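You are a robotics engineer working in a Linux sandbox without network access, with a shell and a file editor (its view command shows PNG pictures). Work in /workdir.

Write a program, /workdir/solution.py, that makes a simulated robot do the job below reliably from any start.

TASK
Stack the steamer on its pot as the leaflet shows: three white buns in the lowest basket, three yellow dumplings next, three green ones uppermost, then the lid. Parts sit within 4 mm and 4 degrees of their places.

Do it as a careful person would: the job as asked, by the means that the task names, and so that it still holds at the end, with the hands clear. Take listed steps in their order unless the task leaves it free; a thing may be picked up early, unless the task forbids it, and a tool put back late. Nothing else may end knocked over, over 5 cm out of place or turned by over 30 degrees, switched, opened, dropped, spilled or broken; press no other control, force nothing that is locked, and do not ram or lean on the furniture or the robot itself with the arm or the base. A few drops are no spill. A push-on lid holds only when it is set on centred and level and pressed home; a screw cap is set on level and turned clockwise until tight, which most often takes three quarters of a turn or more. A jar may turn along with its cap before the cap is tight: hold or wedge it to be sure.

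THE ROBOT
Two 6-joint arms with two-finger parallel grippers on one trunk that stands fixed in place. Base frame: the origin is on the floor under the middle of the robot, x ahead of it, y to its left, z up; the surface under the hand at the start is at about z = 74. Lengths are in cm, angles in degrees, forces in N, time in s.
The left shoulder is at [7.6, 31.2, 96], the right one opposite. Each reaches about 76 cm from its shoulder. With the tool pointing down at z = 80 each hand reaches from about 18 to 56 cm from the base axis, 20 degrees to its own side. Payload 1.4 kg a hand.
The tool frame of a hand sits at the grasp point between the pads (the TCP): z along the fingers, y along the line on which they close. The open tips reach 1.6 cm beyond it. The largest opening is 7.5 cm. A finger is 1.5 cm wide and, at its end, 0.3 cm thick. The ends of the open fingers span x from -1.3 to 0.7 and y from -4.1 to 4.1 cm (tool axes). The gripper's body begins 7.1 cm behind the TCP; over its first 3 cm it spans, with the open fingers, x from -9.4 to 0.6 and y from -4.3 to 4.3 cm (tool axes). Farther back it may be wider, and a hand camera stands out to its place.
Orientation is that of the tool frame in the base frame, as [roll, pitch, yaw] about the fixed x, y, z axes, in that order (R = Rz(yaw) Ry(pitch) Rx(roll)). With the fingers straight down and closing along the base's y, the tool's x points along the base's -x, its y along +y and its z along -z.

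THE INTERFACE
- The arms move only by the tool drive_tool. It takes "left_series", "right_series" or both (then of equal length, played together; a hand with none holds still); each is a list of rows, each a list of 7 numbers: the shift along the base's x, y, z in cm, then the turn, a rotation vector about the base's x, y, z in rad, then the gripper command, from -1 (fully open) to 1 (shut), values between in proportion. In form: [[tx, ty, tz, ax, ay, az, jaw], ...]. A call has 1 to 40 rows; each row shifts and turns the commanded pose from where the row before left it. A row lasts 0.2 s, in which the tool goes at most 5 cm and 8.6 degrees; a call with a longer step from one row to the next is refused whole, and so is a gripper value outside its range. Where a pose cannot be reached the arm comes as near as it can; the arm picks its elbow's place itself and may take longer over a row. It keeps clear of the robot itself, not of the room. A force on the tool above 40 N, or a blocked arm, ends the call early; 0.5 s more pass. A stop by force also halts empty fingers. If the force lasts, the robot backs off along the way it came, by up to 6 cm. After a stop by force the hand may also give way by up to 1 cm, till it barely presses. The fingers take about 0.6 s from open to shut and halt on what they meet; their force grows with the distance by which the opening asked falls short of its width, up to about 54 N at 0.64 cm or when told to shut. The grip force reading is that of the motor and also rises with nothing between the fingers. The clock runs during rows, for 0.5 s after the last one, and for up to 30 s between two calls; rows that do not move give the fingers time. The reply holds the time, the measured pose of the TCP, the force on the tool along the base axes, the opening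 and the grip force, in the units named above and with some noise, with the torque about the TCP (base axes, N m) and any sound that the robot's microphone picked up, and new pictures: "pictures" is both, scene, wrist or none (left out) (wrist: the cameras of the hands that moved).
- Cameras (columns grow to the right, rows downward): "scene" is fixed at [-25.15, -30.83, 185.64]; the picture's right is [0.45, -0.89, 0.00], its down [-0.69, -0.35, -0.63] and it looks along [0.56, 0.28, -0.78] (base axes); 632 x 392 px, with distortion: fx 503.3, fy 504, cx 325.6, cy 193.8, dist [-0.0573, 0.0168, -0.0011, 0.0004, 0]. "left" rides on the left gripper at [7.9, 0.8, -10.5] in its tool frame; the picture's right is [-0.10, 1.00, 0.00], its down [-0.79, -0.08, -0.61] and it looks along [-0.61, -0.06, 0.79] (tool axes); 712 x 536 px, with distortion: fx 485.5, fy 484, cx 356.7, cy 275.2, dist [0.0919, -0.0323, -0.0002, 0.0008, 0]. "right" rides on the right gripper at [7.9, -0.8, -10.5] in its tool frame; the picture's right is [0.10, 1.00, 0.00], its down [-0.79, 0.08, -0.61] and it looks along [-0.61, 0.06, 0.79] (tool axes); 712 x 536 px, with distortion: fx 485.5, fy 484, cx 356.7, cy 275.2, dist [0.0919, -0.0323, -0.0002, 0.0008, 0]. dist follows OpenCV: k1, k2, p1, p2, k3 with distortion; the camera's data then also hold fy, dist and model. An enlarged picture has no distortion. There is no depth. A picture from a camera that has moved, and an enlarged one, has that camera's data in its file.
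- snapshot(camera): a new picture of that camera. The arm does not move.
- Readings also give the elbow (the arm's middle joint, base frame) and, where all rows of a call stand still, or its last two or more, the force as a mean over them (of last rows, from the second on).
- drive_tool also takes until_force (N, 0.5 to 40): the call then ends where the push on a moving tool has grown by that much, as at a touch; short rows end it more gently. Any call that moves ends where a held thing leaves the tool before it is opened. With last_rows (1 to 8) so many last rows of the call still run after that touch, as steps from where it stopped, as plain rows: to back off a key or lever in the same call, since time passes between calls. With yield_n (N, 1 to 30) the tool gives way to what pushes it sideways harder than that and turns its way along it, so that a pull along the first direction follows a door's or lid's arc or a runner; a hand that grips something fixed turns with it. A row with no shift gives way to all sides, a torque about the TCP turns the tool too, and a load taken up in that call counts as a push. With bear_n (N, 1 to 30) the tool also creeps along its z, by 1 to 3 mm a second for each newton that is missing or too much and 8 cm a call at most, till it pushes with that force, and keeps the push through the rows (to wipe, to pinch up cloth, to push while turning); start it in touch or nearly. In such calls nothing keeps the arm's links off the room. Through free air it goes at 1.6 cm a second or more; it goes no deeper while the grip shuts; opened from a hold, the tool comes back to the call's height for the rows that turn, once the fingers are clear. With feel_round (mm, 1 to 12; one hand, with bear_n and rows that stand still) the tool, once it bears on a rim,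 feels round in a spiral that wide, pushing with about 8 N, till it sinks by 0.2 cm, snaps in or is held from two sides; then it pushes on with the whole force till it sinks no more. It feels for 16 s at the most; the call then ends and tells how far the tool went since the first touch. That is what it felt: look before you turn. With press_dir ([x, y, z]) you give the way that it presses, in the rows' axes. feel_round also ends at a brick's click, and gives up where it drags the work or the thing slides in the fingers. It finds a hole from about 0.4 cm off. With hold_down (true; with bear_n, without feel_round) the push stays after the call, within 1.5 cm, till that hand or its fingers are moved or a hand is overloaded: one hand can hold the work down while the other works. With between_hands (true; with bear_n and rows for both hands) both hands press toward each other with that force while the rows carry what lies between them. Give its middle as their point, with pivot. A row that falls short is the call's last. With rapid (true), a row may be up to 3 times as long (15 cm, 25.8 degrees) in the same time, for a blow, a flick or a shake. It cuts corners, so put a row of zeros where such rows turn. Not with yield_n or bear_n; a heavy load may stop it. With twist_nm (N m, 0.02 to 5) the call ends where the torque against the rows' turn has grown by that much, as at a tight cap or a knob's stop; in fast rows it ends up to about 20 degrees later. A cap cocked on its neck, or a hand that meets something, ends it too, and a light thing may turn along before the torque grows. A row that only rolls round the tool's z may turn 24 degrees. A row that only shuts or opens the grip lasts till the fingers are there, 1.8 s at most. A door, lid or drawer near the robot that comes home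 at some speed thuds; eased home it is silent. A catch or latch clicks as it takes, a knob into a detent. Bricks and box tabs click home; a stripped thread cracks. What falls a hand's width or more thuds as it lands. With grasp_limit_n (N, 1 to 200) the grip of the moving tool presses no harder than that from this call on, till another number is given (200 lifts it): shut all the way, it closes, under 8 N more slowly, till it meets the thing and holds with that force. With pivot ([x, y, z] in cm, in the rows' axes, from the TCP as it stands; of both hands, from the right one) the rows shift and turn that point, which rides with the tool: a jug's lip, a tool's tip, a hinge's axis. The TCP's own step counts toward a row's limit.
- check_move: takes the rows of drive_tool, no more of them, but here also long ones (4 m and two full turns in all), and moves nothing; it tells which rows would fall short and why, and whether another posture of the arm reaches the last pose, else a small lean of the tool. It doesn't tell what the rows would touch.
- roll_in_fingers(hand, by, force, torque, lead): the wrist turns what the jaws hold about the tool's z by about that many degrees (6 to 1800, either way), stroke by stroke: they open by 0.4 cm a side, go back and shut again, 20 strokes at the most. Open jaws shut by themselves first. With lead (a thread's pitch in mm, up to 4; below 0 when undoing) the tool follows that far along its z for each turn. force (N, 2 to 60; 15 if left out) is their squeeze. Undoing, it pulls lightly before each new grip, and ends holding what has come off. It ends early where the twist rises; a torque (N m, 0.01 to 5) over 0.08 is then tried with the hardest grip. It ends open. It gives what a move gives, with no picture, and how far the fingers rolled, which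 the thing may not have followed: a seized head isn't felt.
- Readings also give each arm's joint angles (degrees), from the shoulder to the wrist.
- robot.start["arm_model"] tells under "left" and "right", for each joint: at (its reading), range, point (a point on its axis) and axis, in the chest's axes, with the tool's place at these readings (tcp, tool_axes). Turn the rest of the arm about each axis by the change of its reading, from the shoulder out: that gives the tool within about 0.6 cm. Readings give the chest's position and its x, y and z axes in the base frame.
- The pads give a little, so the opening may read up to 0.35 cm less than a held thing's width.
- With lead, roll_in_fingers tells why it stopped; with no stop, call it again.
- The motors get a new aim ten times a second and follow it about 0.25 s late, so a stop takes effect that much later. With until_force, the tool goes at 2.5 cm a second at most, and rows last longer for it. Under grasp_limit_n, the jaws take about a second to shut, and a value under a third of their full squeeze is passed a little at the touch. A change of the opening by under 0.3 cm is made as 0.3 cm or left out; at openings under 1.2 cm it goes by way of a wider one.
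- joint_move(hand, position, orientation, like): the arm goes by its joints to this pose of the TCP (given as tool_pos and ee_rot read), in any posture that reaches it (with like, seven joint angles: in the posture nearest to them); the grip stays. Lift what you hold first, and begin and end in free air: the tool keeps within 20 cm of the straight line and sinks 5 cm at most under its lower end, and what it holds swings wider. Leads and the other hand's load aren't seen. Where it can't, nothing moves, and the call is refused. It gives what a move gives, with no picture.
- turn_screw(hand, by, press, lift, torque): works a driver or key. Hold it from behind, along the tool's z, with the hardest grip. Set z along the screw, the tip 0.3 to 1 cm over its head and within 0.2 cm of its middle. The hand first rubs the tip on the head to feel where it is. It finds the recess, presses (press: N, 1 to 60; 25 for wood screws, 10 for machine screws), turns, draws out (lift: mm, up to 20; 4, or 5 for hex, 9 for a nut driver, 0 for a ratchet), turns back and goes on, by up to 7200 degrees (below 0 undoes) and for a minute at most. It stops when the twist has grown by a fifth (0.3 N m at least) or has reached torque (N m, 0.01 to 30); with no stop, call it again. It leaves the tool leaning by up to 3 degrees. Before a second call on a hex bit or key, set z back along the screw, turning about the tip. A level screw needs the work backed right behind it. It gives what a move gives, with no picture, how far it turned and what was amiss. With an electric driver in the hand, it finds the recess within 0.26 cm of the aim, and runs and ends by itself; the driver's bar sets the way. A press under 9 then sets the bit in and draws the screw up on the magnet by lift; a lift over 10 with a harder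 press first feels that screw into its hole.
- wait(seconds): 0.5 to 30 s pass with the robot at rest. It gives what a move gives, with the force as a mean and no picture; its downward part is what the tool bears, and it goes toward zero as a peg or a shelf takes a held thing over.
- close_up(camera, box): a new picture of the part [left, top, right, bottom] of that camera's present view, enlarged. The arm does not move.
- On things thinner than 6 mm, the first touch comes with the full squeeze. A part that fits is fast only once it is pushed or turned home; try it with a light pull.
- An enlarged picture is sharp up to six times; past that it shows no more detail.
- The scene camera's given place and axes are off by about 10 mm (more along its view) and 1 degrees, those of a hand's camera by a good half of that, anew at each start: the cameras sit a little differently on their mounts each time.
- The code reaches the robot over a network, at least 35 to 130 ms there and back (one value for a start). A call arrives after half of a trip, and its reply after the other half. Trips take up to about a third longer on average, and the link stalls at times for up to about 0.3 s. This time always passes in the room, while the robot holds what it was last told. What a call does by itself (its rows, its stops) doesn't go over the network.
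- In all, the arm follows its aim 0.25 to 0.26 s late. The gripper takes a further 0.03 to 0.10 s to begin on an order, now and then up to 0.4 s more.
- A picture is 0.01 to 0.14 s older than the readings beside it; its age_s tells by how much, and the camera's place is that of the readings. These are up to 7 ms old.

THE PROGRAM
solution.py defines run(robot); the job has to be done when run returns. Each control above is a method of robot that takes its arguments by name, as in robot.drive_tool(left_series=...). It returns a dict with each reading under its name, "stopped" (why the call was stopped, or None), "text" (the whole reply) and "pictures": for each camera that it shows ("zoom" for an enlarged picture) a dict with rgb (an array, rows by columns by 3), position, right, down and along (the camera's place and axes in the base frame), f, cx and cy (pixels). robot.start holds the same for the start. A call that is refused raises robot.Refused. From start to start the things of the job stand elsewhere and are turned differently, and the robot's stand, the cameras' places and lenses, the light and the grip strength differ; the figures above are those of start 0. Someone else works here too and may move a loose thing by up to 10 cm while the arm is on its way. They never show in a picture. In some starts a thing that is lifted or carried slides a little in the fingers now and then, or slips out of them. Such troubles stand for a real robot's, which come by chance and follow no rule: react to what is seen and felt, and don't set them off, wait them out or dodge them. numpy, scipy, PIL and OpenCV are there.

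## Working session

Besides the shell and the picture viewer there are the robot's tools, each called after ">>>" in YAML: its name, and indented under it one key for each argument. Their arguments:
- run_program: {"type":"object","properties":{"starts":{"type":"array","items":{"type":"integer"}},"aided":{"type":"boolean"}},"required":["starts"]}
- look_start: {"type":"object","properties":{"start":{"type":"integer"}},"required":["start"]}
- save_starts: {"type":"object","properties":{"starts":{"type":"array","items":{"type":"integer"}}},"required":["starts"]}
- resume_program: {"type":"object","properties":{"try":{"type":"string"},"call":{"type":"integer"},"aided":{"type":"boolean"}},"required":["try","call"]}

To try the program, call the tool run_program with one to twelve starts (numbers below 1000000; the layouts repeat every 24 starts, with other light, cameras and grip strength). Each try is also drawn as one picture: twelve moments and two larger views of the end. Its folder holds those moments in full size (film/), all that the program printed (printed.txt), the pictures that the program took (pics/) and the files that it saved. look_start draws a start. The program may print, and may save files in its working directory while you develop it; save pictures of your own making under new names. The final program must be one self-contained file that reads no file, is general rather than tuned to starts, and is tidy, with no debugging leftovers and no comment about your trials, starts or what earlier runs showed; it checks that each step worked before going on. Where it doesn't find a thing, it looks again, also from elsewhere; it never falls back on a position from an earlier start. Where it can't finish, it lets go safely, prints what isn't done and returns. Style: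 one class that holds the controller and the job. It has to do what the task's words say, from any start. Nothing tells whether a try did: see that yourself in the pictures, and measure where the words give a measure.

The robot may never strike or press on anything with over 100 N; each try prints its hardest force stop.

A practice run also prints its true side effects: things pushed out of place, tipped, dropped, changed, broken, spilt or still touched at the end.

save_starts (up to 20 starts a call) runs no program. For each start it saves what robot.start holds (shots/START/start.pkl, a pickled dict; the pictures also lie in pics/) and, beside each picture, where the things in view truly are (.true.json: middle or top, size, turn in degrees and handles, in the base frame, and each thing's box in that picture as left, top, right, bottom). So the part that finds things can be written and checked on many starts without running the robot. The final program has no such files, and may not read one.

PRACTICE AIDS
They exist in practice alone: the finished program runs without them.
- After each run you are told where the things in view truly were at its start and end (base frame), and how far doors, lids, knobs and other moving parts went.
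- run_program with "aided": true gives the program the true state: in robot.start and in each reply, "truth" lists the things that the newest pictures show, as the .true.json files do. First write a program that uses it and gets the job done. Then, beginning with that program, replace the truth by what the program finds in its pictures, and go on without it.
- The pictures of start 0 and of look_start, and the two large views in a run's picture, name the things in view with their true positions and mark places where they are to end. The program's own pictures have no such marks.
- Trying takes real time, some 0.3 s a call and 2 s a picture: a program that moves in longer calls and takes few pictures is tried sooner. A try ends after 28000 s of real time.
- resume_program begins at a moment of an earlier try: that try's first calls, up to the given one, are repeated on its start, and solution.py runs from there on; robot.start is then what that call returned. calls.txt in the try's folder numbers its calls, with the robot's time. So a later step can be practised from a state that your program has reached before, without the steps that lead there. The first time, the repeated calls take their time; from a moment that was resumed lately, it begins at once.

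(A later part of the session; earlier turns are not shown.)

View /workdir/dev/t.png

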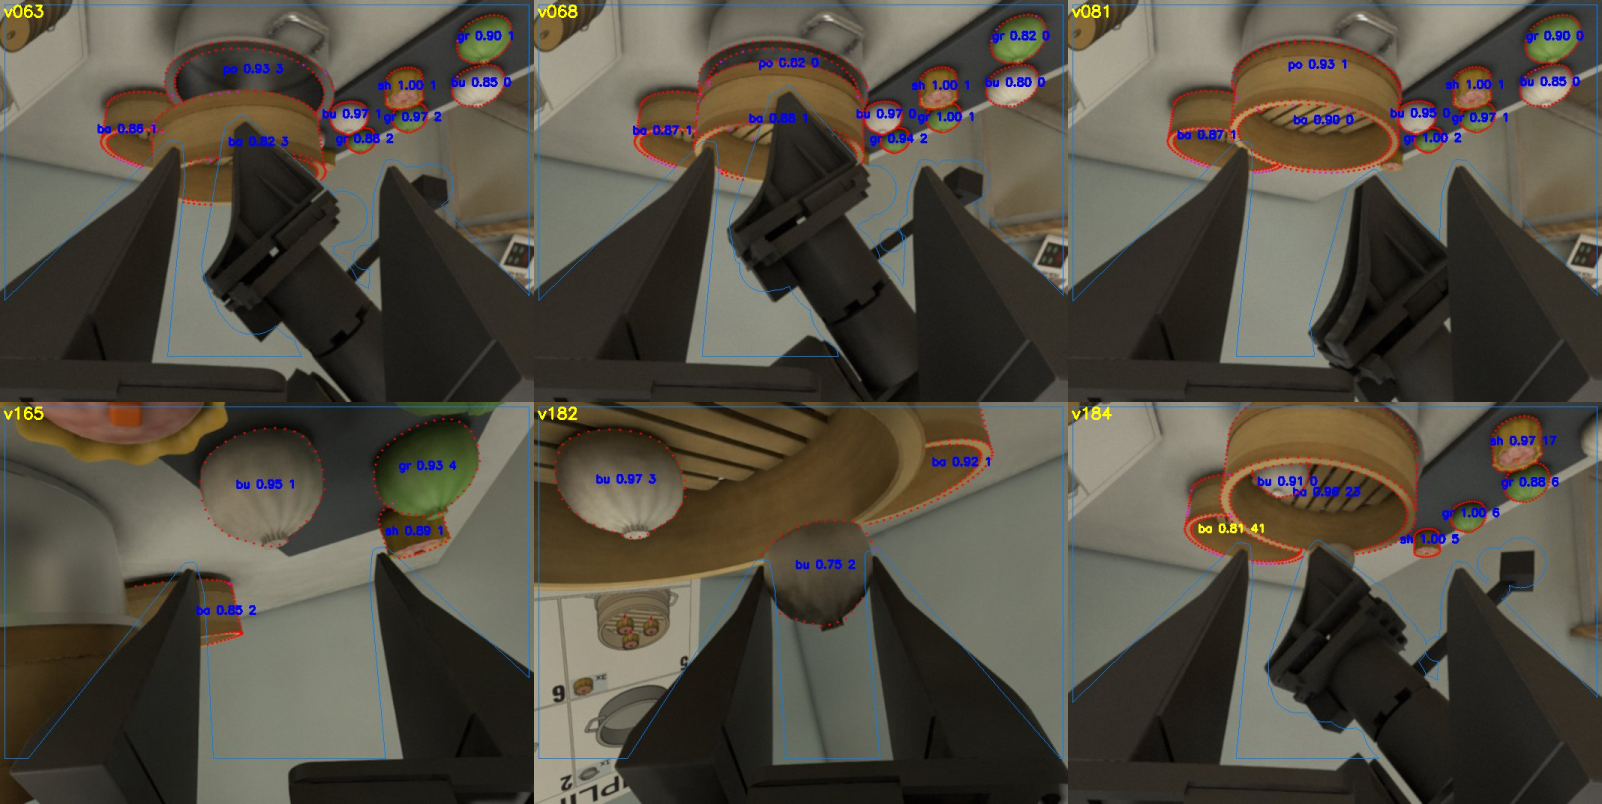

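```bash
cd /workdir && ls -la . src dev runs | head -120 && wc -l src/*.py && cat mk.sh
```

```text
.:
total 120
drwxr-xr-x  8 agent agent  4096 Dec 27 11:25 .
drwxr-xr-x 22 root  root   4096 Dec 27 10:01 ..
drwxr-xr-x  2 agent agent  4096 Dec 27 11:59 dev
-rwxr-xr-x  1 agent agent   169 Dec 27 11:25 mk.sh
drwxr-xr-x  2 agent agent  4096 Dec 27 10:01 pics
drwxr-xr-x 16 agent agent  4096 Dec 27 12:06 runs
drwxr-xr-x 26 agent agent  4096 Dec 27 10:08 shots
-rw-r--r--  1 agent agent 85937 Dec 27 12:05 solution.py
drwxr-xr-x  2 agent agent  4096 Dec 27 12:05 src
drwxr-xr-x  3 agent agent  4096 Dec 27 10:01 start0

dev:
total 1077952
drwxr-xr-x 2 agent agent      4096 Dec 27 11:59 .
drwxr-xr-x 8 agent agent      4096 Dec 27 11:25 ..
-rw-r--r-- 1 agent agent      3537 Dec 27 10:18 base.py
-rw-r--r-- 1 agent agent 172882621 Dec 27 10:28 cal.pkl
-rw-r--r-- 1 agent agent      5267 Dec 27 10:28 cal.py
-rw-r--r-- 1 agent agent 173213821 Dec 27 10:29 cal2.pkl
-rw-r--r-- 1 agent agent      1096 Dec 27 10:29 cal2.py
-rw-r--r-- 1 agent agent      1157 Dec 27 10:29 cal3.py
-rw-r--r-- 1 agent agent      3231 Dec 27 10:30 cal4.py
-rw-r--r-- 1 agent agent      2285 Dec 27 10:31 cal5.py
-rw-r--r-- 1 agent agent      1573 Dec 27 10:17 common.py
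-rw-r--r-- 1 agent agent      1216 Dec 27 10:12 e1.py
-rw-r--r-- 1 agent agent       733 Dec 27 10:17 e2.py
-rw-r--r-- 1 agent agent       663 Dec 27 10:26 e3.py
-rw-r--r-- 1 agent agent       194 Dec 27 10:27 e4.py
-rw-r--r-- 1 agent agent       675 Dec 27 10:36 e5.py
-rw-r--r-- 1 agent agent      2481 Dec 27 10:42 e6.py
-rw-r--r-- 1 agent agent      1947 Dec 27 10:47 e7.py
-rw-r--r-- 1 agent agent      2293 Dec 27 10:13 kin.py
-rw-r--r-- 1 agent agent   2143868 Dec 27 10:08 m0.png
-rw-r--r-- 1 agent agent   2237045 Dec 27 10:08 m1.png
-rw-r--r-- 1 agent agent   2207564 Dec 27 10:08 m2.png
-rw-r--r-- 1 agent agent   2291535 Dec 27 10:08 m3.png
-rw-r--r-- 1 agent agent      1261 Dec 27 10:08 mont.py
-rw-r--r-- 1 agent agent      1736 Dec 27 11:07 off.py
-rw-r--r-- 1 agent agent    503248 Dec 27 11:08 supp.pkl
-rw-r--r-- 1 agent agent   1665411 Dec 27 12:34 t.png
-rw-r--r-- 1 agent agent      1240 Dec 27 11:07 t1.py
-rw-r--r-- 1 agent agent       295 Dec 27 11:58 t10.py
-rw-r--r-- 1 agent agent      1112 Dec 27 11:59 t11.py
-rw-r--r-- 1 agent agent   1491854 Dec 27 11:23 t2.png
-rw-r--r-- 1 agent agent      2178 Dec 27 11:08 t2.py
-rw-r--r-- 1 agent agent      1038 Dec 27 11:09 t3.py
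-rw-r--r-- 1 agent agent      2561 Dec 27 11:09 t4.py
-rw-r--r-- 1 agent agent      1092 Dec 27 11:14 t5.py
-rw-r--r-- 1 agent agent      1182 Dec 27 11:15 t6.py
-rw-r--r-- 1 agent agent      2116 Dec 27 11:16 t7.py
-rw-r--r-- 1 agent agent      1832 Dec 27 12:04 t8.py
-rw-r--r-- 1 agent agent      1398 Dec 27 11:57 t9.py
-rw-r--r-- 1 agent agent       711 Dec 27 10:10 tile.py
-rw-r--r-- 1 agent agent 745014158 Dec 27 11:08 views.pkl
-rw-r--r-- 1 agent agent       299 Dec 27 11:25 x1.py
-rw-r--r-- 1 agent agent      2613 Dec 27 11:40 x2.py

runs:
total 64
drwxr-xr-x 16 agent agent 4096 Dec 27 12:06 .
drwxr-xr-x  8 agent agent 4096 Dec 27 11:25 ..
drwxr-xr-x  4 agent agent 4096 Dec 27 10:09 003_start9
drwxr-xr-x  4 agent agent 4096 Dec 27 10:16 004_start9
drwxr-xr-x  4 agent agent 4096 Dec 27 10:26 005_start14
drwxr-xr-x  4 agent agent 4096 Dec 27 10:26 005_start3
drwxr-xr-x  4 agent agent 4096 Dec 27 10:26 005_start9
drwxr-xr-x  4 agent agent 4096 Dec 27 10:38 006_start9
drwxr-xr-x  4 agent agent 4096 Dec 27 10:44 007_start9
drwxr-xr-x  4 agent agent 4096 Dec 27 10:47 008_start14
drwxr-xr-x  4 agent agent 4096 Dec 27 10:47 008_start3
drwxr-xr-x  4 agent agent 4096 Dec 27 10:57 009_start3
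drwxr-xr-x  4 agent agent 4096 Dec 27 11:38 010_start0
drwxr-xr-x  4 agent agent 4096 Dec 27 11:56 011_start0
drwxr-xr-x  4 agent agent 4096 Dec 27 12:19 012_start0
drwxr-xr-x  4 agent agent 4096 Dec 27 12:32 012_start5

src:
total 112
drwxr-xr-x 2 agent agent  4096 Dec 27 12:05 .
drwxr-xr-x 8 agent agent  4096 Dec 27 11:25 ..
-rw-r--r-- 1 agent agent 20875 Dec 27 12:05 a_head.py
-rw-r--r-- 1 agent agent 17651 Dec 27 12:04 b_est.py
-rw-r--r-- 1 agent agent  7624 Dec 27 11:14 c_find.py
-rw-r--r-- 1 agent agent 13321 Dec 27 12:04 d_plan.py
-rw-r--r-- 1 agent agent  8195 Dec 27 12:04 e_move.py
-rw-r--r-- 1 agent agent 13833 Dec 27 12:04 f_job.py
-rw-r--r-- 1 agent agent  4438 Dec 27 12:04 z_dev.py
  421 src/a_head.py
  310 src/b_est.py
  135 src/c_find.py
  218 src/d_plan.py
  152 src/e_move.py
  294 src/f_job.py
   74 src/z_dev.py
 1604 total
#!/bin/bash
# usage: mk.sh [experiment file]
cd /workdir; cat src/[a-y]_*.py src/z_dev.py $1 > solution.py; python -c "import ast;ast.parse(open('solution.py').read())"
```

```bash
cd /workdir && cat src/a_head.py src/b_est.py
```

```text
"""Stack the dumpling steamer on its pot as the leaflet shows.

Both hand cameras look at the table. One Kalman filter matches the outlines of the
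parts to the pictures and so learns where the parts are and how each arm truly
differs from its readings. Every part is then picked, measured in the hand, set
down and checked, in the order of the leaflet. Lengths are in cm, angles in degrees.
"""
import cv2
import numpy as np
from numpy.linalg import inv, norm
from scipy.spatial.distance import cdist
from scipy.spatial.transform import Rotation


class Record:
    """A bundle of named values."""

    def __init__(self, **values):
        self.__dict__.update(values)


class Setback(Exception):
    """A step did not work out as planned."""


# ---------------------------------------------------------------- the robot
HANDS = ("left", "right")
OTHER = {"left": "right", "right": "left"}
SIDE = {"left": 1, "right": -1}
UP = np.array([0.0, 0.0, 1.0])
AXES = np.eye(3)[[2, 1, 1, 1, 0, 2]]
UPPER_ARM, FOREARM, ELBOW_SET = 26.4, np.hypot(6, 24.5), np.arctan2(6, 24.5)
STRETCH = 51.0                                   # shoulder to wrist, just short of straight
JOINT_LOW = np.array([-100, -80, 15, -83, -82, -113])
JOINT_HIGH = np.array([100, 112, 165, 83, 82, 113])
FRICTION = np.array([0.33, 0.2, 0.5, 0.65, 0.58, 0.77])  # how far an unloaded joint trails its aim
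DRAG = np.array([0, 0.14, 0.09, 0.35, 1.2, 0])           # and how much farther for each N m on it
DROOP = np.array([0, 0.04, 0.02, 0.1, 0.7, 0])           # how far it gives to each N m of the arm's weight
GIVE = np.array([0.7, 0.7, 0.7, 5.7, 5.7, 5.7])          # and to each N m of a load
SHOULDER_LIFT = np.eye(6)[1]
BACKLASH = np.array([0.13, 0.07, 0.02, 0.02, 0.08, 0.04])
LINK_MASSES = ((1, (0, 0, 13), 1.2), (2, (-5, 0, 12), 1.0), (3, (0, 0, 5), 0.45),
               (4, (0, 0, 1), 0.4), (5, (0, 0, 7), 0.7))
FULL_OPENING = 7.5
TRUNK_FRONT, TRUNK_TOP = 15.0, 94.0
ARM_MARGIN = 2.0                                 # extra room between the two arms
VIEW_LEAD = 22.0                                 # from the fingers' line to the clear part of the picture
FINGERTIP = (0.55, 0.13, 1.6)                    # x, y beyond the pad, z

# What the filter learns about an arm, six numbers each: usual value and spread.
ARM_ERRORS = {
    "zero": (np.zeros(6), [2, 2, 2, 2.5, 2.5, 2.5]),
    "stand": (np.zeros(6), [1, 1, 1, 1, 1, 1]),
    "mount": (np.zeros(6), [0.5, 0.5, 0.5, 0.7, 0.7, 0.7]),
    "play": (BACKLASH, [0.05] * 6),
    "sag": ([0, 0.04, 0.03, 0.35, 0.8, 0.5], [0.01, 0.04, 0.04, 0.25, 0.4, 0.3]),
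    "wobble": (np.zeros(6), [0.06, 0.06, 0.06, 0.1, 0.1, 0.1]),
    "illusion": (np.zeros(6), [0.1, 0.1, 0.1, 2, 2, 2]),   # how far off a dumpling seems between the fingers
}

# ---------------------------------------------------------------- the parts
TABLE, BOARD_TOP = 74.0, 75.2
FOOT, FLOOR = 0.8, 1.2                           # a basket's foot and slats, above its bottom
WALL = 7.55                                      # radius of the middle of a basket's wall
RING = 3.65                                      # radius on which the dumplings sit
LAYERS = ("bun", "shumai", "green")

# rings: (radius, height, half that shows it); hull: (radius, height) of a convex body;
# solids: (inner radius, outer radius, bottom, top); spots: (radius, height) showing the tint.
SHAPES = {
    "pot": Record(
        radius=8.3, height=6.0, tint="plain", spots=[(7.8, 6.0)],
        rings=[(8.27, 6.0, "far"), (8.3, 6.0, "near"), (7.35, 5.82, "far face"), (7.42, 5.96, "near face")],
        sides=[], solids=[(7.3, 8.3, 0, 6.0), (0, 7.4, 0, 0.3)]),
    "basket": Record(
        radius=7.9, height=5.8, tint="yellow", spots=[(7.55, 5.8)],
        rings=[(8.0, 5.8, "far"), (7.97, 5.78, "near"), (7.28, 5.67, "far face"), (7.31, 5.74, "near face"),
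               (7.97, 0.77, "near")],
        sides=[(7.95, 1.2, 5.5)], solids=[(7.2, 7.9, FOOT, 5.8), (0, 7.0, 0, FLOOR)]),
    "lid": Record(
        radius=7.9, height=5.9, tint="yellow", spots=[(5.0, 3.6)],
        rings=[(8.0, 2.93, "far"), (7.98, 2.98, "near"), (7.98, 0.79, "near")],
        sides=[(7.97, 1.1, 2.8)], solids=[(0, 7.9, FOOT, 3.1), (0, 5.0, 0, 3.8), (0, 3.0, 0, 4.1), (0, 1.2, 0, 5.9)]),
    "bun": Record(
        radius=2.3, height=3.4, tint="white", spots=[(1.0, 2.6)],
        hull=[(1.5, 0), (2.0, .3), (2.22, .8), (2.29, 1.35), (2.2, 1.95), (1.76, 2.55), (1.05, 2.97), (.48, 3.4)], sides=[],
        solids=[(0, 2.3, 0, 1.9), (0, 1.8, 0, 2.6), (0, 0.9, 0, 3.4)]),
    "shumai": Record(
        radius=1.85, height=3.2, tint="pink", spots=[(0.8, 3.0)],
        hull=[(1.55, 0), (1.77, .3), (1.8, 1.0), (1.78, 2.9)], sides=[],
        solids=[(0, 1.85, 0, 3.2)]),
    "green": Record(
        radius=2.0, height=3.2, tint="green", spots=[(0.9, 2.4)],
        hull=[(1.3, 0), (1.75, .28), (1.95, .75), (2.0, 1.27), (1.92, 1.85), (1.54, 2.4), (.92, 2.8), (.42, 3.2)], sides=[],
        solids=[(0, 2.0, 0, 1.8), (0, 1.6, 0, 2.45), (0, 0.8, 0, 3.2)]),
}
HANDLE = np.array([(8.5, 2.2), (9.6, 2.05), (10.3, 1.3), (10.3, -1.3), (9.6, -2.05), (8.5, -2.2)])
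HANDLE_HEIGHT, HANDLE_WIRE = 4.75, 0.33
BOARD_SIZE = np.array([40.0, 12.0])
LEAFLET_BEHIND, LEAFLET_LEAN, LEAFLET_TOP = 13.5, 0.45, 101.0
WORK_AREA = ((16, 94), (-32, 54))

# How a part is held: at which height, where on the fingers, how wide they then read, how hard; its mass (kg).
HOLDS = {
    "basket": Record(height=4.9, pinch=(0, 0, 0), width=0.62, force=35, mass=0.09),
    "lid": Record(height=5.25, pinch=(0, 0, 1.0), width=2.1, force=25, mass=0.08),
    "bun": Record(height=1.35, pinch=(0.35, 0, 1.05), width=4.05, force=4, mass=0.03),
    "shumai": Record(height=2.1, pinch=(0.3, 0, 0.85), width=3.08, force=4, mass=0.02),
    "green": Record(height=1.27, pinch=(0.35, 0, 1.05), width=3.32, force=4, mass=0.02),
}
RELEASE = 0.9                                    # how much wider the fingers go to let go
DROPS = (0.1, 0.35, 0.6)                         # heights over the slats at which a dumpling may be let go
PARTS = {"basket": 3, "lid": 1, "pot": 1, "green": 3, "shumai": 3, "bun": 3}

# Tolerances of a trim: shifts along and turns about x, y, z.
ROUGH = (0.25, 0.25, 0.6, 2.5, 2.5, 2.5)
GRASPING = (0.15, 0.15, 0.18, 2.5, 2.5, 2.5)
SETTING = (0.09, 0.09, 0.2, 3, 3, 3)
SEATING = (0.09, 0.09, 0.2, 1.3, 1.3, 1.3)

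# Tool poses well above the table: place, heading, tilt.
PARKED = {"left": ((27, 44, 98), 0, 10), "right": ((28, -30, 98), 0, 10)}
SURVEY = {
    "left": (((44, 20, 98), -35, 12), ((50, 30, 94), -70, 15), ((58, 34, 97), 5, 32), ((60, 20, 96), -10, 35),
             ((52, 8, 98), -35, 25), ((36, 8, 95), -75, 12)),
    "right": (((40, 2, 96), 45, 18), ((52, -4, 98), 45, 32), ((42, -14, 97), 0, 14), ((27, -10, 96), 50, 2),
              ((30, 2, 96), 20, 14), ((44, 2, 94), 80, 25)),
}
SEARCH_PLACES = ((50, 16), (36, 0), (60, 30), (74, 34), (76, 16), (62, 2), (48, -14), (28, -10), (36, -24))

OUTLINE_ERROR = np.array([0.03, 0.03, 0.03, 0.2, 0.2, 0.2])
SOFT_OUTLINE_ERROR = np.array([0.05, 0.05, 0.05, 3, 3, 3])
STANDING = (1.0, 1.0, 0.02, 0.1, 0.1)            # spread of a thing newly found on a flat top


# ---------------------------------------------------------------- geometry
def frame(shift=(0, 0, 0), turn=(0, 0, 0)):
    """Transforms from shifts and rotation vectors. Like all helpers here, it takes stacks."""
    shift, turn = np.broadcast_arrays(np.asarray(shift, float), np.asarray(turn, float))
    pose = np.zeros(shift.shape[:-1] + (4, 4))
    rotation = Rotation.from_rotvec(np.radians(turn).reshape(-1, 3)).as_matrix()
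    pose[..., :3, :3] = rotation.reshape(shift.shape[:-1] + (3, 3))
    pose[..., :3, 3] = shift
    pose[..., 3, 3] = 1
    return pose


def nudge(six):
    return frame(six[..., :3], six[..., 3:])


def spin(axis, angle):
    return frame(turn=np.asarray(angle, float)[..., None] * np.eye(3)[axis])


def apply(pose, points):
    return np.asarray(points) @ np.swapaxes(pose[..., :3, :3], -1, -2) + pose[..., None, :3, 3]


def step(start, end):
    """The shift and the rotation vector, in outer axes, from one pose to another."""
    rotation = end[..., :3, :3] @ np.swapaxes(start[..., :3, :3], -1, -2)
    turn = Rotation.from_matrix(rotation.reshape(-1, 3, 3)).as_rotvec(degrees=True)
    return np.concatenate([end[..., :3, 3] - start[..., :3, 3], turn.reshape(rotation.shape[:-1])], -1)


def unit(vectors):
    return vectors / np.maximum(norm(vectors, axis=-1, keepdims=True), 1e-9)


def level(angle):
    angle = np.radians(angle)
    return np.stack([np.cos(angle), np.sin(angle), 0 * angle], -1)


def bearing(vector):
    return np.degrees(np.arctan2(vector[..., 1], vector[..., 0]))


def wrap(angle, period=360):
    return (angle + period / 2) % period - period / 2


def grid(*axes):
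    return [a.ravel() for a in np.meshgrid(*axes, indexing="ij")]


def tool_pose(place, heading, tilt):
    """Fingers down, then raised by tilt toward heading; the camera hangs below and behind."""
    return frame(place) @ spin(2, heading) @ spin(1, 180 - np.asarray(tilt, float))


# ---------------------------------------------------------------- the arm as it reads
def shoulder(hand):
    return np.array([6.0, 30.0 * SIDE[hand], 96.0])


def links(hand, joints):
    """The frames of the six joints and of the tool."""
    origins = (shoulder(hand), (2, 0, 0), (0, 0, UPPER_ARM), (-6, 0, 24.5), (0, 0, 7.41), (0, 0, 0))
    frames = [np.eye(4)]
    for i, origin in enumerate(origins):
        frames.append(frames[-1] @ frame(origin, joints[..., i, None] * AXES[i]))
    return frames[1:] + [frames[-1] @ frame((4.4, 0, 16.62))]


def forward(hand, joints):
    return links(hand, joints)[-1]


def inverse(hand, pose):
    """Joint angles for a tool pose, and the room left to the arm's limits (below 0: out of reach)."""
    x_axis, z_axis = pose[..., :3, 0], pose[..., :3, 2]
    wrist = pose[..., :3, 3] - 4.4 * x_axis - 16.62 * z_axis - shoulder(hand)
    swing = bearing(wrist)
    ahead, across = level(swing), level(swing + 90)
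    pitch = np.arctan2((z_axis * ahead).sum(-1), z_axis[..., 2]) % (2 * np.pi)
    out = norm(wrist[..., :2], axis=-1) - 2 - 7.41 * np.sin(pitch)
    up = wrist[..., 2] - 7.41 * np.cos(pitch)
    span = np.hypot(out, up)
    bend = np.arccos(np.clip((span ** 2 - UPPER_ARM ** 2 - FOREARM ** 2) / (2 * UPPER_ARM * FOREARM), -1, 1))
    lean = np.arctan2(out, up) - np.arctan2(FOREARM * np.sin(bend), UPPER_ARM + FOREARM * np.cos(bend))
    unrolled = ahead * np.cos(pitch)[..., None] - np.sin(pitch)[..., None] * UP
    roll = np.arctan2((np.cross(unrolled, x_axis) * z_axis).sum(-1), (unrolled * x_axis).sum(-1))
    yaw = -np.arcsin(np.clip((z_axis * across).sum(-1), -1, 1))
    elbow = bend + ELBOW_SET
    joints = np.degrees(np.stack([np.radians(swing), lean, elbow, pitch - lean - elbow, yaw, roll], -1))
    room = np.minimum(joints - JOINT_LOW, JOINT_HIGH - joints).min(-1) / 5
    return joints, np.minimum(room, STRETCH - span)


def weight_torques(hand, joints, masses=LINK_MASSES):
    frames = links(hand, joints)
    torques = np.zeros(joints.shape)
    for link, centre, mass in masses:
        centre = apply(frames[link], [centre])[..., 0, :]
        for j in range(min(link + 1, 6)):
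            moment = np.cross(centre - frames[j][..., :3, 3], (0, 0, -0.0981 * mass))
            torques[..., j] += (moment * (frames[j][..., :3, :3] @ AXES[j])).sum(-1)
    return torques


def above(hand, pose, height):
    """Tool poses raised by a height and tipped up on the way, as a stretched arm has to lift them."""
    place = pose[..., :3, 3]
    sideways = level(bearing(place - shoulder(hand)) - 90)
    return frame(place + height * UP, 0.9 * height * sideways) @ frame(-place) @ pose


def finger(side, opening):
    """Points on the edges of one wedge-shaped finger, in the tool frame."""
    low, high = np.arange(1.6, -7.1, -0.43), np.array([1.6, 1, 0.3, -0.5, -1.4, -2.4, -3.9, -5, -7])
    z = np.r_[low, high]
    x = np.r_[0.65 + 0 * low, np.interp(-high, [-1.6, 0.3, 2.4, 3.9, 5, 7], [-0.7, -2.3, -4.4, -6.2, -8.6, -9.4])]
    thickness = np.interp(-z, [-1.6, -0.8, 1.1, 2.5, 7], [0.3, 0.45, 0.52, 1.05, 2.4])
    return np.vstack([np.c_[x, side * (opening / 2 + t), z] for t in (0 * z, thickness)])


# ---------------------------------------------------------------- pictures
def project(view, points):
    """Pixels of points given in the camera's frame."""
    depth = np.maximum(points[..., 2], 1.0)
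    x, y = points[..., 0] / depth, points[..., 1] / depth
    k1, k2, p1, p2 = view.distortion[:4]
    r2 = np.minimum(x * x + y * y, 1.5)
    gain = 1 + r2 * (k1 + k2 * r2)
    return np.stack([x * gain + 2 * p1 * x * y + p2 * (r2 + 2 * x * x),
                     y * gain + 2 * p2 * x * y + p1 * (r2 + 2 * y * y)], -1) * view.focal + view.centre


def lookup(image, pixels, *layer):
    """Values of an image (or of layers of a stack of images) at the nearest pixels."""
    rows, columns = image.shape[-2:]
    return image[(*layer, np.clip(pixels[..., 1] + 0.5, 0, rows - 1).astype(int),
                  np.clip(pixels[..., 0] + 0.5, 0, columns - 1).astype(int))]


def edge_maps(soft):
    """For eight directions, how surely an edge runs near each pixel (fine and coarse), and the grain."""
    gx, gy = (cv2.Sobel(soft, cv2.CV_32F, *order, scale=0.125) for order in ((1, 0), (0, 1)))
    xx, xy, yy = (cv2.blur((a * b).sum(2), (3, 3)) for a, b in ((gx, gx), (gx, gy), (gy, gy)))
    grain = max(0.12, 2.5 * float(np.sqrt(np.percentile(xx + yy, 30))))
    fine, coarse = [], []
    for c, s, _ in level(np.arange(8) * 22.5).tolist():
        across = c * c * xx + 2 * c * s * xy + s * s * yy
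        strength = np.sqrt(np.maximum(across - 4 * (xx + yy - across), 0))
        sure = (255 * strength / (strength + grain)).astype(np.uint8)
        fine.append(cv2.blur(sure, (3, 3)))
        coarse.append(cv2.blur(cv2.dilate(sure, np.ones((7, 7))), (5, 5)))
    return np.array(fine), np.array(coarse), grain


def tint_maps(rgb):
    """Which pixels have which colour, with the greys of the picture taken as neutral."""
    log = np.log(cv2.GaussianBlur(rgb.astype(np.float32), (0, 0), 1.2) + 6)
    red, blue, light = log[..., 0] - log[..., 1], log[..., 2] - log[..., 1], log.mean(2)
    grey = (light > np.percentile(light, 50)) & (abs(red) < 0.25) & (abs(blue) < 0.3)
    white = light.max()
    if grey.any():
        red, blue, white = red - np.median(red[grey]), blue - np.median(blue[grey]), np.median(light[grey])
    plain = (abs(red) < 0.15) & (blue > -0.2)
    return {"green": (red < -0.14) & (blue < -0.25), "pink": (red > 0.14) & (blue > -0.22),
            "yellow": (red > -0.02) & (blue < -0.16), "plain": plain,
            "white": plain & (light > white - 0.6), "dark": light < white - 0.6}


def outline(kind, eye):
    """Points and tangents of the edges that a part shows to an eye, all in the part's frame."""
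    shape = SHAPES[kind]
    points, tangents = [], []
    if kind in LAYERS:
        sight = eye - (0, 0, shape.height / 2)
< truncated lines 313-470 >
...eep
            self.covariance[wobble] *= keep
            self.covariance[:, wobble] *= keep
            self.covariance[wobble, wobble] += (1 - keep ** 2) * np.diag(ARM_ERRORS["wobble"][1]) ** 2
        self.posture = dict(posture)

    def tool(self, hand, state=None, joints=None):
        """Where the tool truly is at the present joint readings, or would be at others."""
        state = self.state if state is None else state
        joints = self.posture[hand].joints if joints is None else joints
        error = {name: state[..., part] for name, part in self.arms[hand].errors.items()}
        true = (joints + error["zero"] + error["play"] * self.posture[hand].slack
                + error["sag"] * weight_torques(hand, joints))
        stand = frame(shoulder(hand)) @ nudge(error["stand"]) @ frame(-shoulder(hand))
        return stand @ forward(hand, true) @ frame((0, 0, -12)) @ nudge(error["wobble"]) @ frame((0, 0, 12))

    def mount(self, hand, state=None):
        state = self.state if state is None else state
        return self.arms[hand].mount @ nudge(state[..., self.arms[hand].errors["mount"]])

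    def camera(self, hand, state=None):
        return self.tool(hand, state) @ self.mount(hand, state)

    def own_pose(self, thing, state=None):
        """A thing's pose in the frame of the hand that holds it, else in the room."""
        five = (self.state if state is None else state)[..., thing.part]
        return thing.origin @ frame(five[..., :3], five[..., [3, 4, 4]] * (1, 1, 0))

    def pose(self, thing, state=None):
        pose = self.own_pose(thing, state)
        return self.tool(thing.hand, state) @ pose if thing.hand else pose

    def place(self, thing):
        return self.pose(thing)[:3, 3]

    def add(self, kind, place, spread=STANDING):
        size = len(self.state)
        self.state, self.covariance = np.pad(self.state, (0, 5)), np.pad(self.covariance, (0, 5))
        thing = Record(part=slice(size, size + 5), kind=kind, hand=None, slats=0j)
        self.things.append(thing)
        self.reset(thing, frame(place), spread)
        return thing

    def reset(self, thing, pose, spread, hand=None):
        """Forget where a thing was, and expect it near this pose in the room or in a hand."""
        thing.origin, thing.hand = pose, hand
        self.forget(thing.part, np.diag(spread) ** 2)

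    def forget(self, part, covariance):
        self.state[part] = self.covariance[part] = self.covariance[:, part] = 0
        self.covariance[part, part] = covariance

    def loosen(self, thing, spread):
        self.covariance[thing.part, thing.part] += np.diag(spread) ** 2

    def slopes(self, function):
        values = function(self.state + np.vstack([0 * self.state, 0.01 * np.eye(len(self.state))]))
        return values[0], (values[1:] - values[0]).T / 0.01

    def correct(self, predict, measured, noise):
        """An iterated Kalman update with a measurement of predict(state)."""
        before = self.state
        for _ in range(3):
            expected, slopes = self.slopes(predict)
            gain = np.linalg.solve(slopes @ self.covariance @ slopes.T + noise, slopes @ self.covariance).T
            self.state = before + gain @ (measured - expected + slopes @ (self.state - before))
        self.covariance = self.covariance - gain @ slopes @ self.covariance
        self.covariance = (self.covariance + self.covariance.T) / 2

    # ------------------------------------------------------------ seeing
    def develop(self, hand, picture):
        rgb = np.asarray(picture["rgb"])
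        soft = cv2.GaussianBlur(np.sqrt(rgb.astype(np.float32)), (0, 0), 0.8)
        fine, coarse, grain = edge_maps(soft)
        return Record(hand=hand, posture=dict(self.posture), soft=soft, fine=fine, coarse=coarse, grain=grain,
                      tints=tint_maps(rgb), distortion=picture["dist"], seen=[], missed=[],
                      focal=np.array([picture["f"], picture["fy"]]), centre=np.array([picture["cx"], picture["cy"]]))

    def enter(self, view):
        """Go to the moment of a view, and mark the pixels that the robot itself does not cover."""
        self.assume(view.posture)
        view.pose = self.camera(view.hand)
        view.clear = np.zeros(view.soft.shape[:2], np.uint8)
        view.clear[6:-60, 6:-6] = 1
        for hand in HANDS:
            into_view = inv(view.pose) @ self.tool(hand)
            for side in (-1, 1):
                points = apply(into_view, finger(side, self.posture[hand].opening))
                if points[:, 2].min() > 2:
                    hull = cv2.convexHull(project(view, points).astype(np.int32))
                    cv2.fillConvexPoly(view.clear, hull, 0)
                    cv2.polylines(view.clear, [hull], True, 0, 8)
        centres, radii = self.bulk(OTHER[view.hand], self.posture[OTHER[view.hand]].joints)
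        centres = apply(inv(view.pose), centres)
        for centre, pixel, radius in zip(centres, project(view, centres), radii):
            if centre[2] > 4 and abs(pixel).max() < 2000:
                cv2.circle(view.clear, pixel.astype(int).tolist(), int(radius * view.focal[0] / centre[2]), 0, -1)

    def unhidden(self, view, points, skip=None):
        """Which of these points in the room no known thing hides."""
        shown = np.ones(len(points), bool)
        for thing in self.things:
            if thing is not skip:
                local = apply(inv(self.pose(thing)), np.vstack([points, view.pose[:3, 3]]))
                shown &= ~blocks(thing.kind, local[:-1], local[-1])
        return shown

    def visible(self, view, kind, pose, skip=None):
        """The part of an outline that no part hides, for a pose in the camera's frame."""
        eye = inv(pose)[:3, 3]
        points, tangents = outline(kind, eye)
        keep = self.unhidden(view, apply(view.pose @ pose, points), skip) & (apply(pose, points)[:, 2] > 4)
        if kind not in LAYERS:
            keep &= ~blocks(kind, points, eye)
        return points[keep], tangents[keep]

    def hunt(self, view, pose, spread, points, tangents):
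        """The change of pose, within its spread, that lays an outline best on the picture's edges."""
        best, factor = np.zeros(6), np.linalg.cholesky(spread)
        trials = self.random.normal(size=(40, 6)) @ factor.T
        blur = np.median(project(view, apply(pose @ nudge(trials), points)).std(0).max(1))
        count, width = int(np.clip(25 * blur ** 2, 200, 5000)), 1.5
        while blur * width > 1.5:
            trials = best + width * self.random.normal(size=(count, 6)) @ factor.T
            trials[count // 2] = best
            maps = view.coarse if blur * width > 6 else view.fine
            total, shown = edge_score(view, maps, pose @ nudge(trials), points, tangents)
            oddness = (np.linalg.solve(factor, trials.T) ** 2).sum(0)
            best = trials[np.argmax(total / np.maximum(shown, 0.7 * shown[count // 2] + 1) - 0.003 * oddness)]
            count, width = 400, 0.55 * width
        return best

    def match(self, view, thing):
        """Fit a thing's outline to a view and learn from it. True if found, None if out of sight."""
        def apparent(state):
            illusion = pinched * state[..., self.arms[view.hand].errors["illusion"]]
            return inv(self.camera(view.hand, state)) @ self.pose(thing, state) @ nudge(illusion)

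        def relative(state):
            return step(np.eye(4), inv(pose) @ apparent(state))

        soft = thing.kind in LAYERS
        pinched = soft and thing.hand == view.hand
        view.pose = self.camera(view.hand)
        pose = apparent(self.state)
        points, tangents = self.visible(view, thing.kind, pose, thing)
        needed = 14 if pinched else 18 if soft else 40
        if lookup(view.clear, project(view, apply(pose, points))).sum() < needed or pose[2, 3] > 60:
            return None
        error = np.diag(SOFT_OUTLINE_ERROR if soft else OUTLINE_ERROR) ** 2
        size_error = inv(pose)[:3, 3] * (0.008 if pinched else 0.02 if soft else 0.002)
        error[:3, :3] += np.outer(size_error, size_error)
        slopes = self.slopes(relative)[1]
        spread = slopes @ self.covariance @ slopes.T + error
        spread[5], spread[:, 5], spread[5, 5] = 0, 0, 1e-4
        change = self.hunt(view, pose, spread, points, tangents)
        scale = max(1.0, 25 / pose[2, 3]) * (1.5 if soft else 1)
        for reach in (3.5, 2.5, 2, 2):
            points, tangents = self.visible(view, thing.kind, pose @ nudge(change), thing)
            pixels, normals = edge_pixels(view, pose @ nudge(change), points, tangents)
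            keep = lookup(view.clear, pixels) > 0
            if keep.sum() < 0.7 * needed:
                return None
            points, pixels, normals = points[keep], pixels[keep], normals[keep]
            offsets, found = trace(view, pixels, normals, reach * scale)
            moved = project(view, apply(pose @ nudge(change + 0.01 * np.eye(6)), points))
            rows, more = ((moved - pixels) * normals).sum(2).T / 0.01, np.zeros(6)
            for _ in range(4):
                misfit = offsets - rows @ more
                weights = found / (1 + (misfit / (0.3 * reach * scale)) ** 2) / (0.7 * scale) ** 2
                certainty = rows.T @ (rows * weights[:, None]) + 1e-4 * np.eye(6)
                pull = rows.T @ (weights * offsets)
                more = np.linalg.solve(certainty + inv(spread), pull - inv(spread) @ change)
            change = change + more
        support = np.mean(found & (abs(misfit) < 1.2 * scale))
        oddness = change @ inv(spread) @ change
        view.log = getattr(view, "log", []) + [(thing, support, oddness, len(points), pixels, found)]
        if support < 0.55 or oddness > 40:
            return False
        self.correct(relative, change - more + np.linalg.solve(certainty, pull), inv(certainty) + error)
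        return True

    def study(self, view):
        """Match all known things to a view, the best known first."""
        self.enter(view)
        view.seen, view.missed = [], []
        doubt = np.diag(self.covariance)
        for thing in sorted(self.things, key=lambda t: (t.hand is not None, t.kind in LAYERS, doubt[t.part][:3].sum())):
            found = self.match(view, thing)
            if found is not None:
                (view.seen if found else view.missed).append(thing)
        return view

    def learn_fingertips(self, views):
        """The fingertips stay dark in all views of a camera; they tell how it sits on the hand."""
        view = views[0]
        mean = np.mean([v.soft.mean(2) for v in views], 0)
        opening = view.posture[view.hand].opening
        for side in (-1, 1):
            tip = np.array([FINGERTIP]) * (1, side, 1) + (0, side * opening / 2, 0)
            column, row = project(view, apply(inv(self.mount(view.hand)), tip))[0].astype(int)
            top, left = max(row - 80, 0), max(column - 80, 0)
            window = mean[top:row + 120, left:column + 80]
            dark = window < (np.percentile(window, 8) + np.percentile(window[:60], 50)) / 2
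            labels = cv2.connectedComponents(dark.astype(np.uint8))[1]
            rows, columns = np.nonzero(labels == np.bincount(labels[-1], labels[-1] > 0).argmax())
            if rows.min() > 0:
                pixel = (left + columns[rows < rows.min() + 3].mean(), top + rows.min())
                self.correct(lambda state: project(view, apply(inv(self.mount(view.hand, state)), tip))[..., 0, :],
                             np.array(pixel), 2.0 ** 2 * np.eye(2))

    def coloured_spots(self, view):
        """The green dumplings and the pink tops of the yellow ones: (kind, height, pixel, place)."""
        spots = []
        for kind, height, radius in (("green", 1.5, 1.85), ("shumai", 2.8, 1.2)):
            mask = cv2.morphologyEx(view.tints[SHAPES[kind].tint].astype(np.uint8), cv2.MORPH_CLOSE, np.ones((5, 5)))
            _, _, boxes, centres = cv2.connectedComponentsWithStats(mask)
            for (left, top, width, tall, area), pixel in zip(boxes[1:], centres[1:]):
                ray = view.pose[:3, :3] @ np.r_[(pixel - view.centre) / view.focal, 1]
                depth = (BOARD_TOP + height - view.pose[2, 3]) / min(ray[2], -0.1)
                size = max(width, tall) * depth / view.focal[0] / 2
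                whole = min(left, top) > 0 and view.clear[top:top + tall, left:left + width].mean() > 0.97
                if whole and area > 0.6 * width * tall and 0.7 < size / radius < 1.4 and depth < 55:
                    spots.append((kind, height, pixel, view.pose[:3, 3] + depth * ray - (0, 0, height)))
        return spots

    def rough_in(self, views):
        """Bring the arms' errors down to millimetres, with the coloured dumplings as landmarks."""
        for view in views:
            self.enter(view)
            spots = self.coloured_spots(view)
            pairs = [(i, thing, self.place(thing) - spot[3]) for i, spot in enumerate(spots)
                     for thing in self.things if thing.kind == spot[0]]
            shifts = np.array([shift for _, _, shift in pairs]).reshape(-1, 3)
            known = {}
            if len(pairs) and norm(shifts, axis=1).min() < 10:
                agree = norm(shifts[:, None] - shifts, axis=2) < 2.5
                best = np.argmax(agree.sum(1) - norm(shifts, axis=1) / 5 - 9 * (norm(shifts, axis=1) > 10))
                known = {i: thing for (i, thing, _), same in zip(pairs, agree[best]) if same}
            for i in sorted(range(len(spots)), key=lambda i: i not in known):
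                kind, height, pixel, place = spots[i]
                thing = known.get(i) or self.add(kind, place, (10, 10, 0.1, 0.1, 0.1))
                self.correct(lambda state: project(view, apply(
                    inv(self.camera(view.hand, state)) @ self.pose(thing, state), [(0, 0, height)]))[..., 0, :],
                    pixel, 2.5 ** 2 * np.eye(2))
        self.things = []

    def bulk(self, hand, joints):
        """Balls (centres, radii) that cover an arm's links, gripper body and camera."""
        lens = self.mount(hand)[:3]
        balls = [(-0.6, y, -8.5, 1.6) for y in (-4.5, -1.5, 1.5, 4.5)]
        balls += [(x, y, -8.5, 2.0) for x in (-4, -8) for y in (-4, 0, 4)]
        balls += [(-4.4, 0, z, 3.4) for z in (-11.5, -14.5, -17.5)]
        balls += [(*(lens[:, 3] - behind * lens[:, 2]), radius) for behind, radius in ((0.6, 1.2), (2.3, 1.8))]
        balls += [(x, 0, -12.3, 0.9) for x in (0.5, 2.5, 4.5, 6.5)]
        balls = np.array(balls)
        frames = links(hand, joints + self.state[self.arms[hand].errors["zero"]])
        centres = [apply(self.tool(hand, joints=joints), balls[:, :3]),
                   apply(frames[1], [(0, 0, z) for z in (14, 20, UPPER_ARM)]),
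                   apply(frames[2], [(-6, 0, z) for z in (0, 6, 12, 18, 24.5)]), apply(frames[3], [(0, 0, 4)])]
        return np.concatenate(centres, -2), np.r_[balls[:, 3], [4.0] * 9]
```

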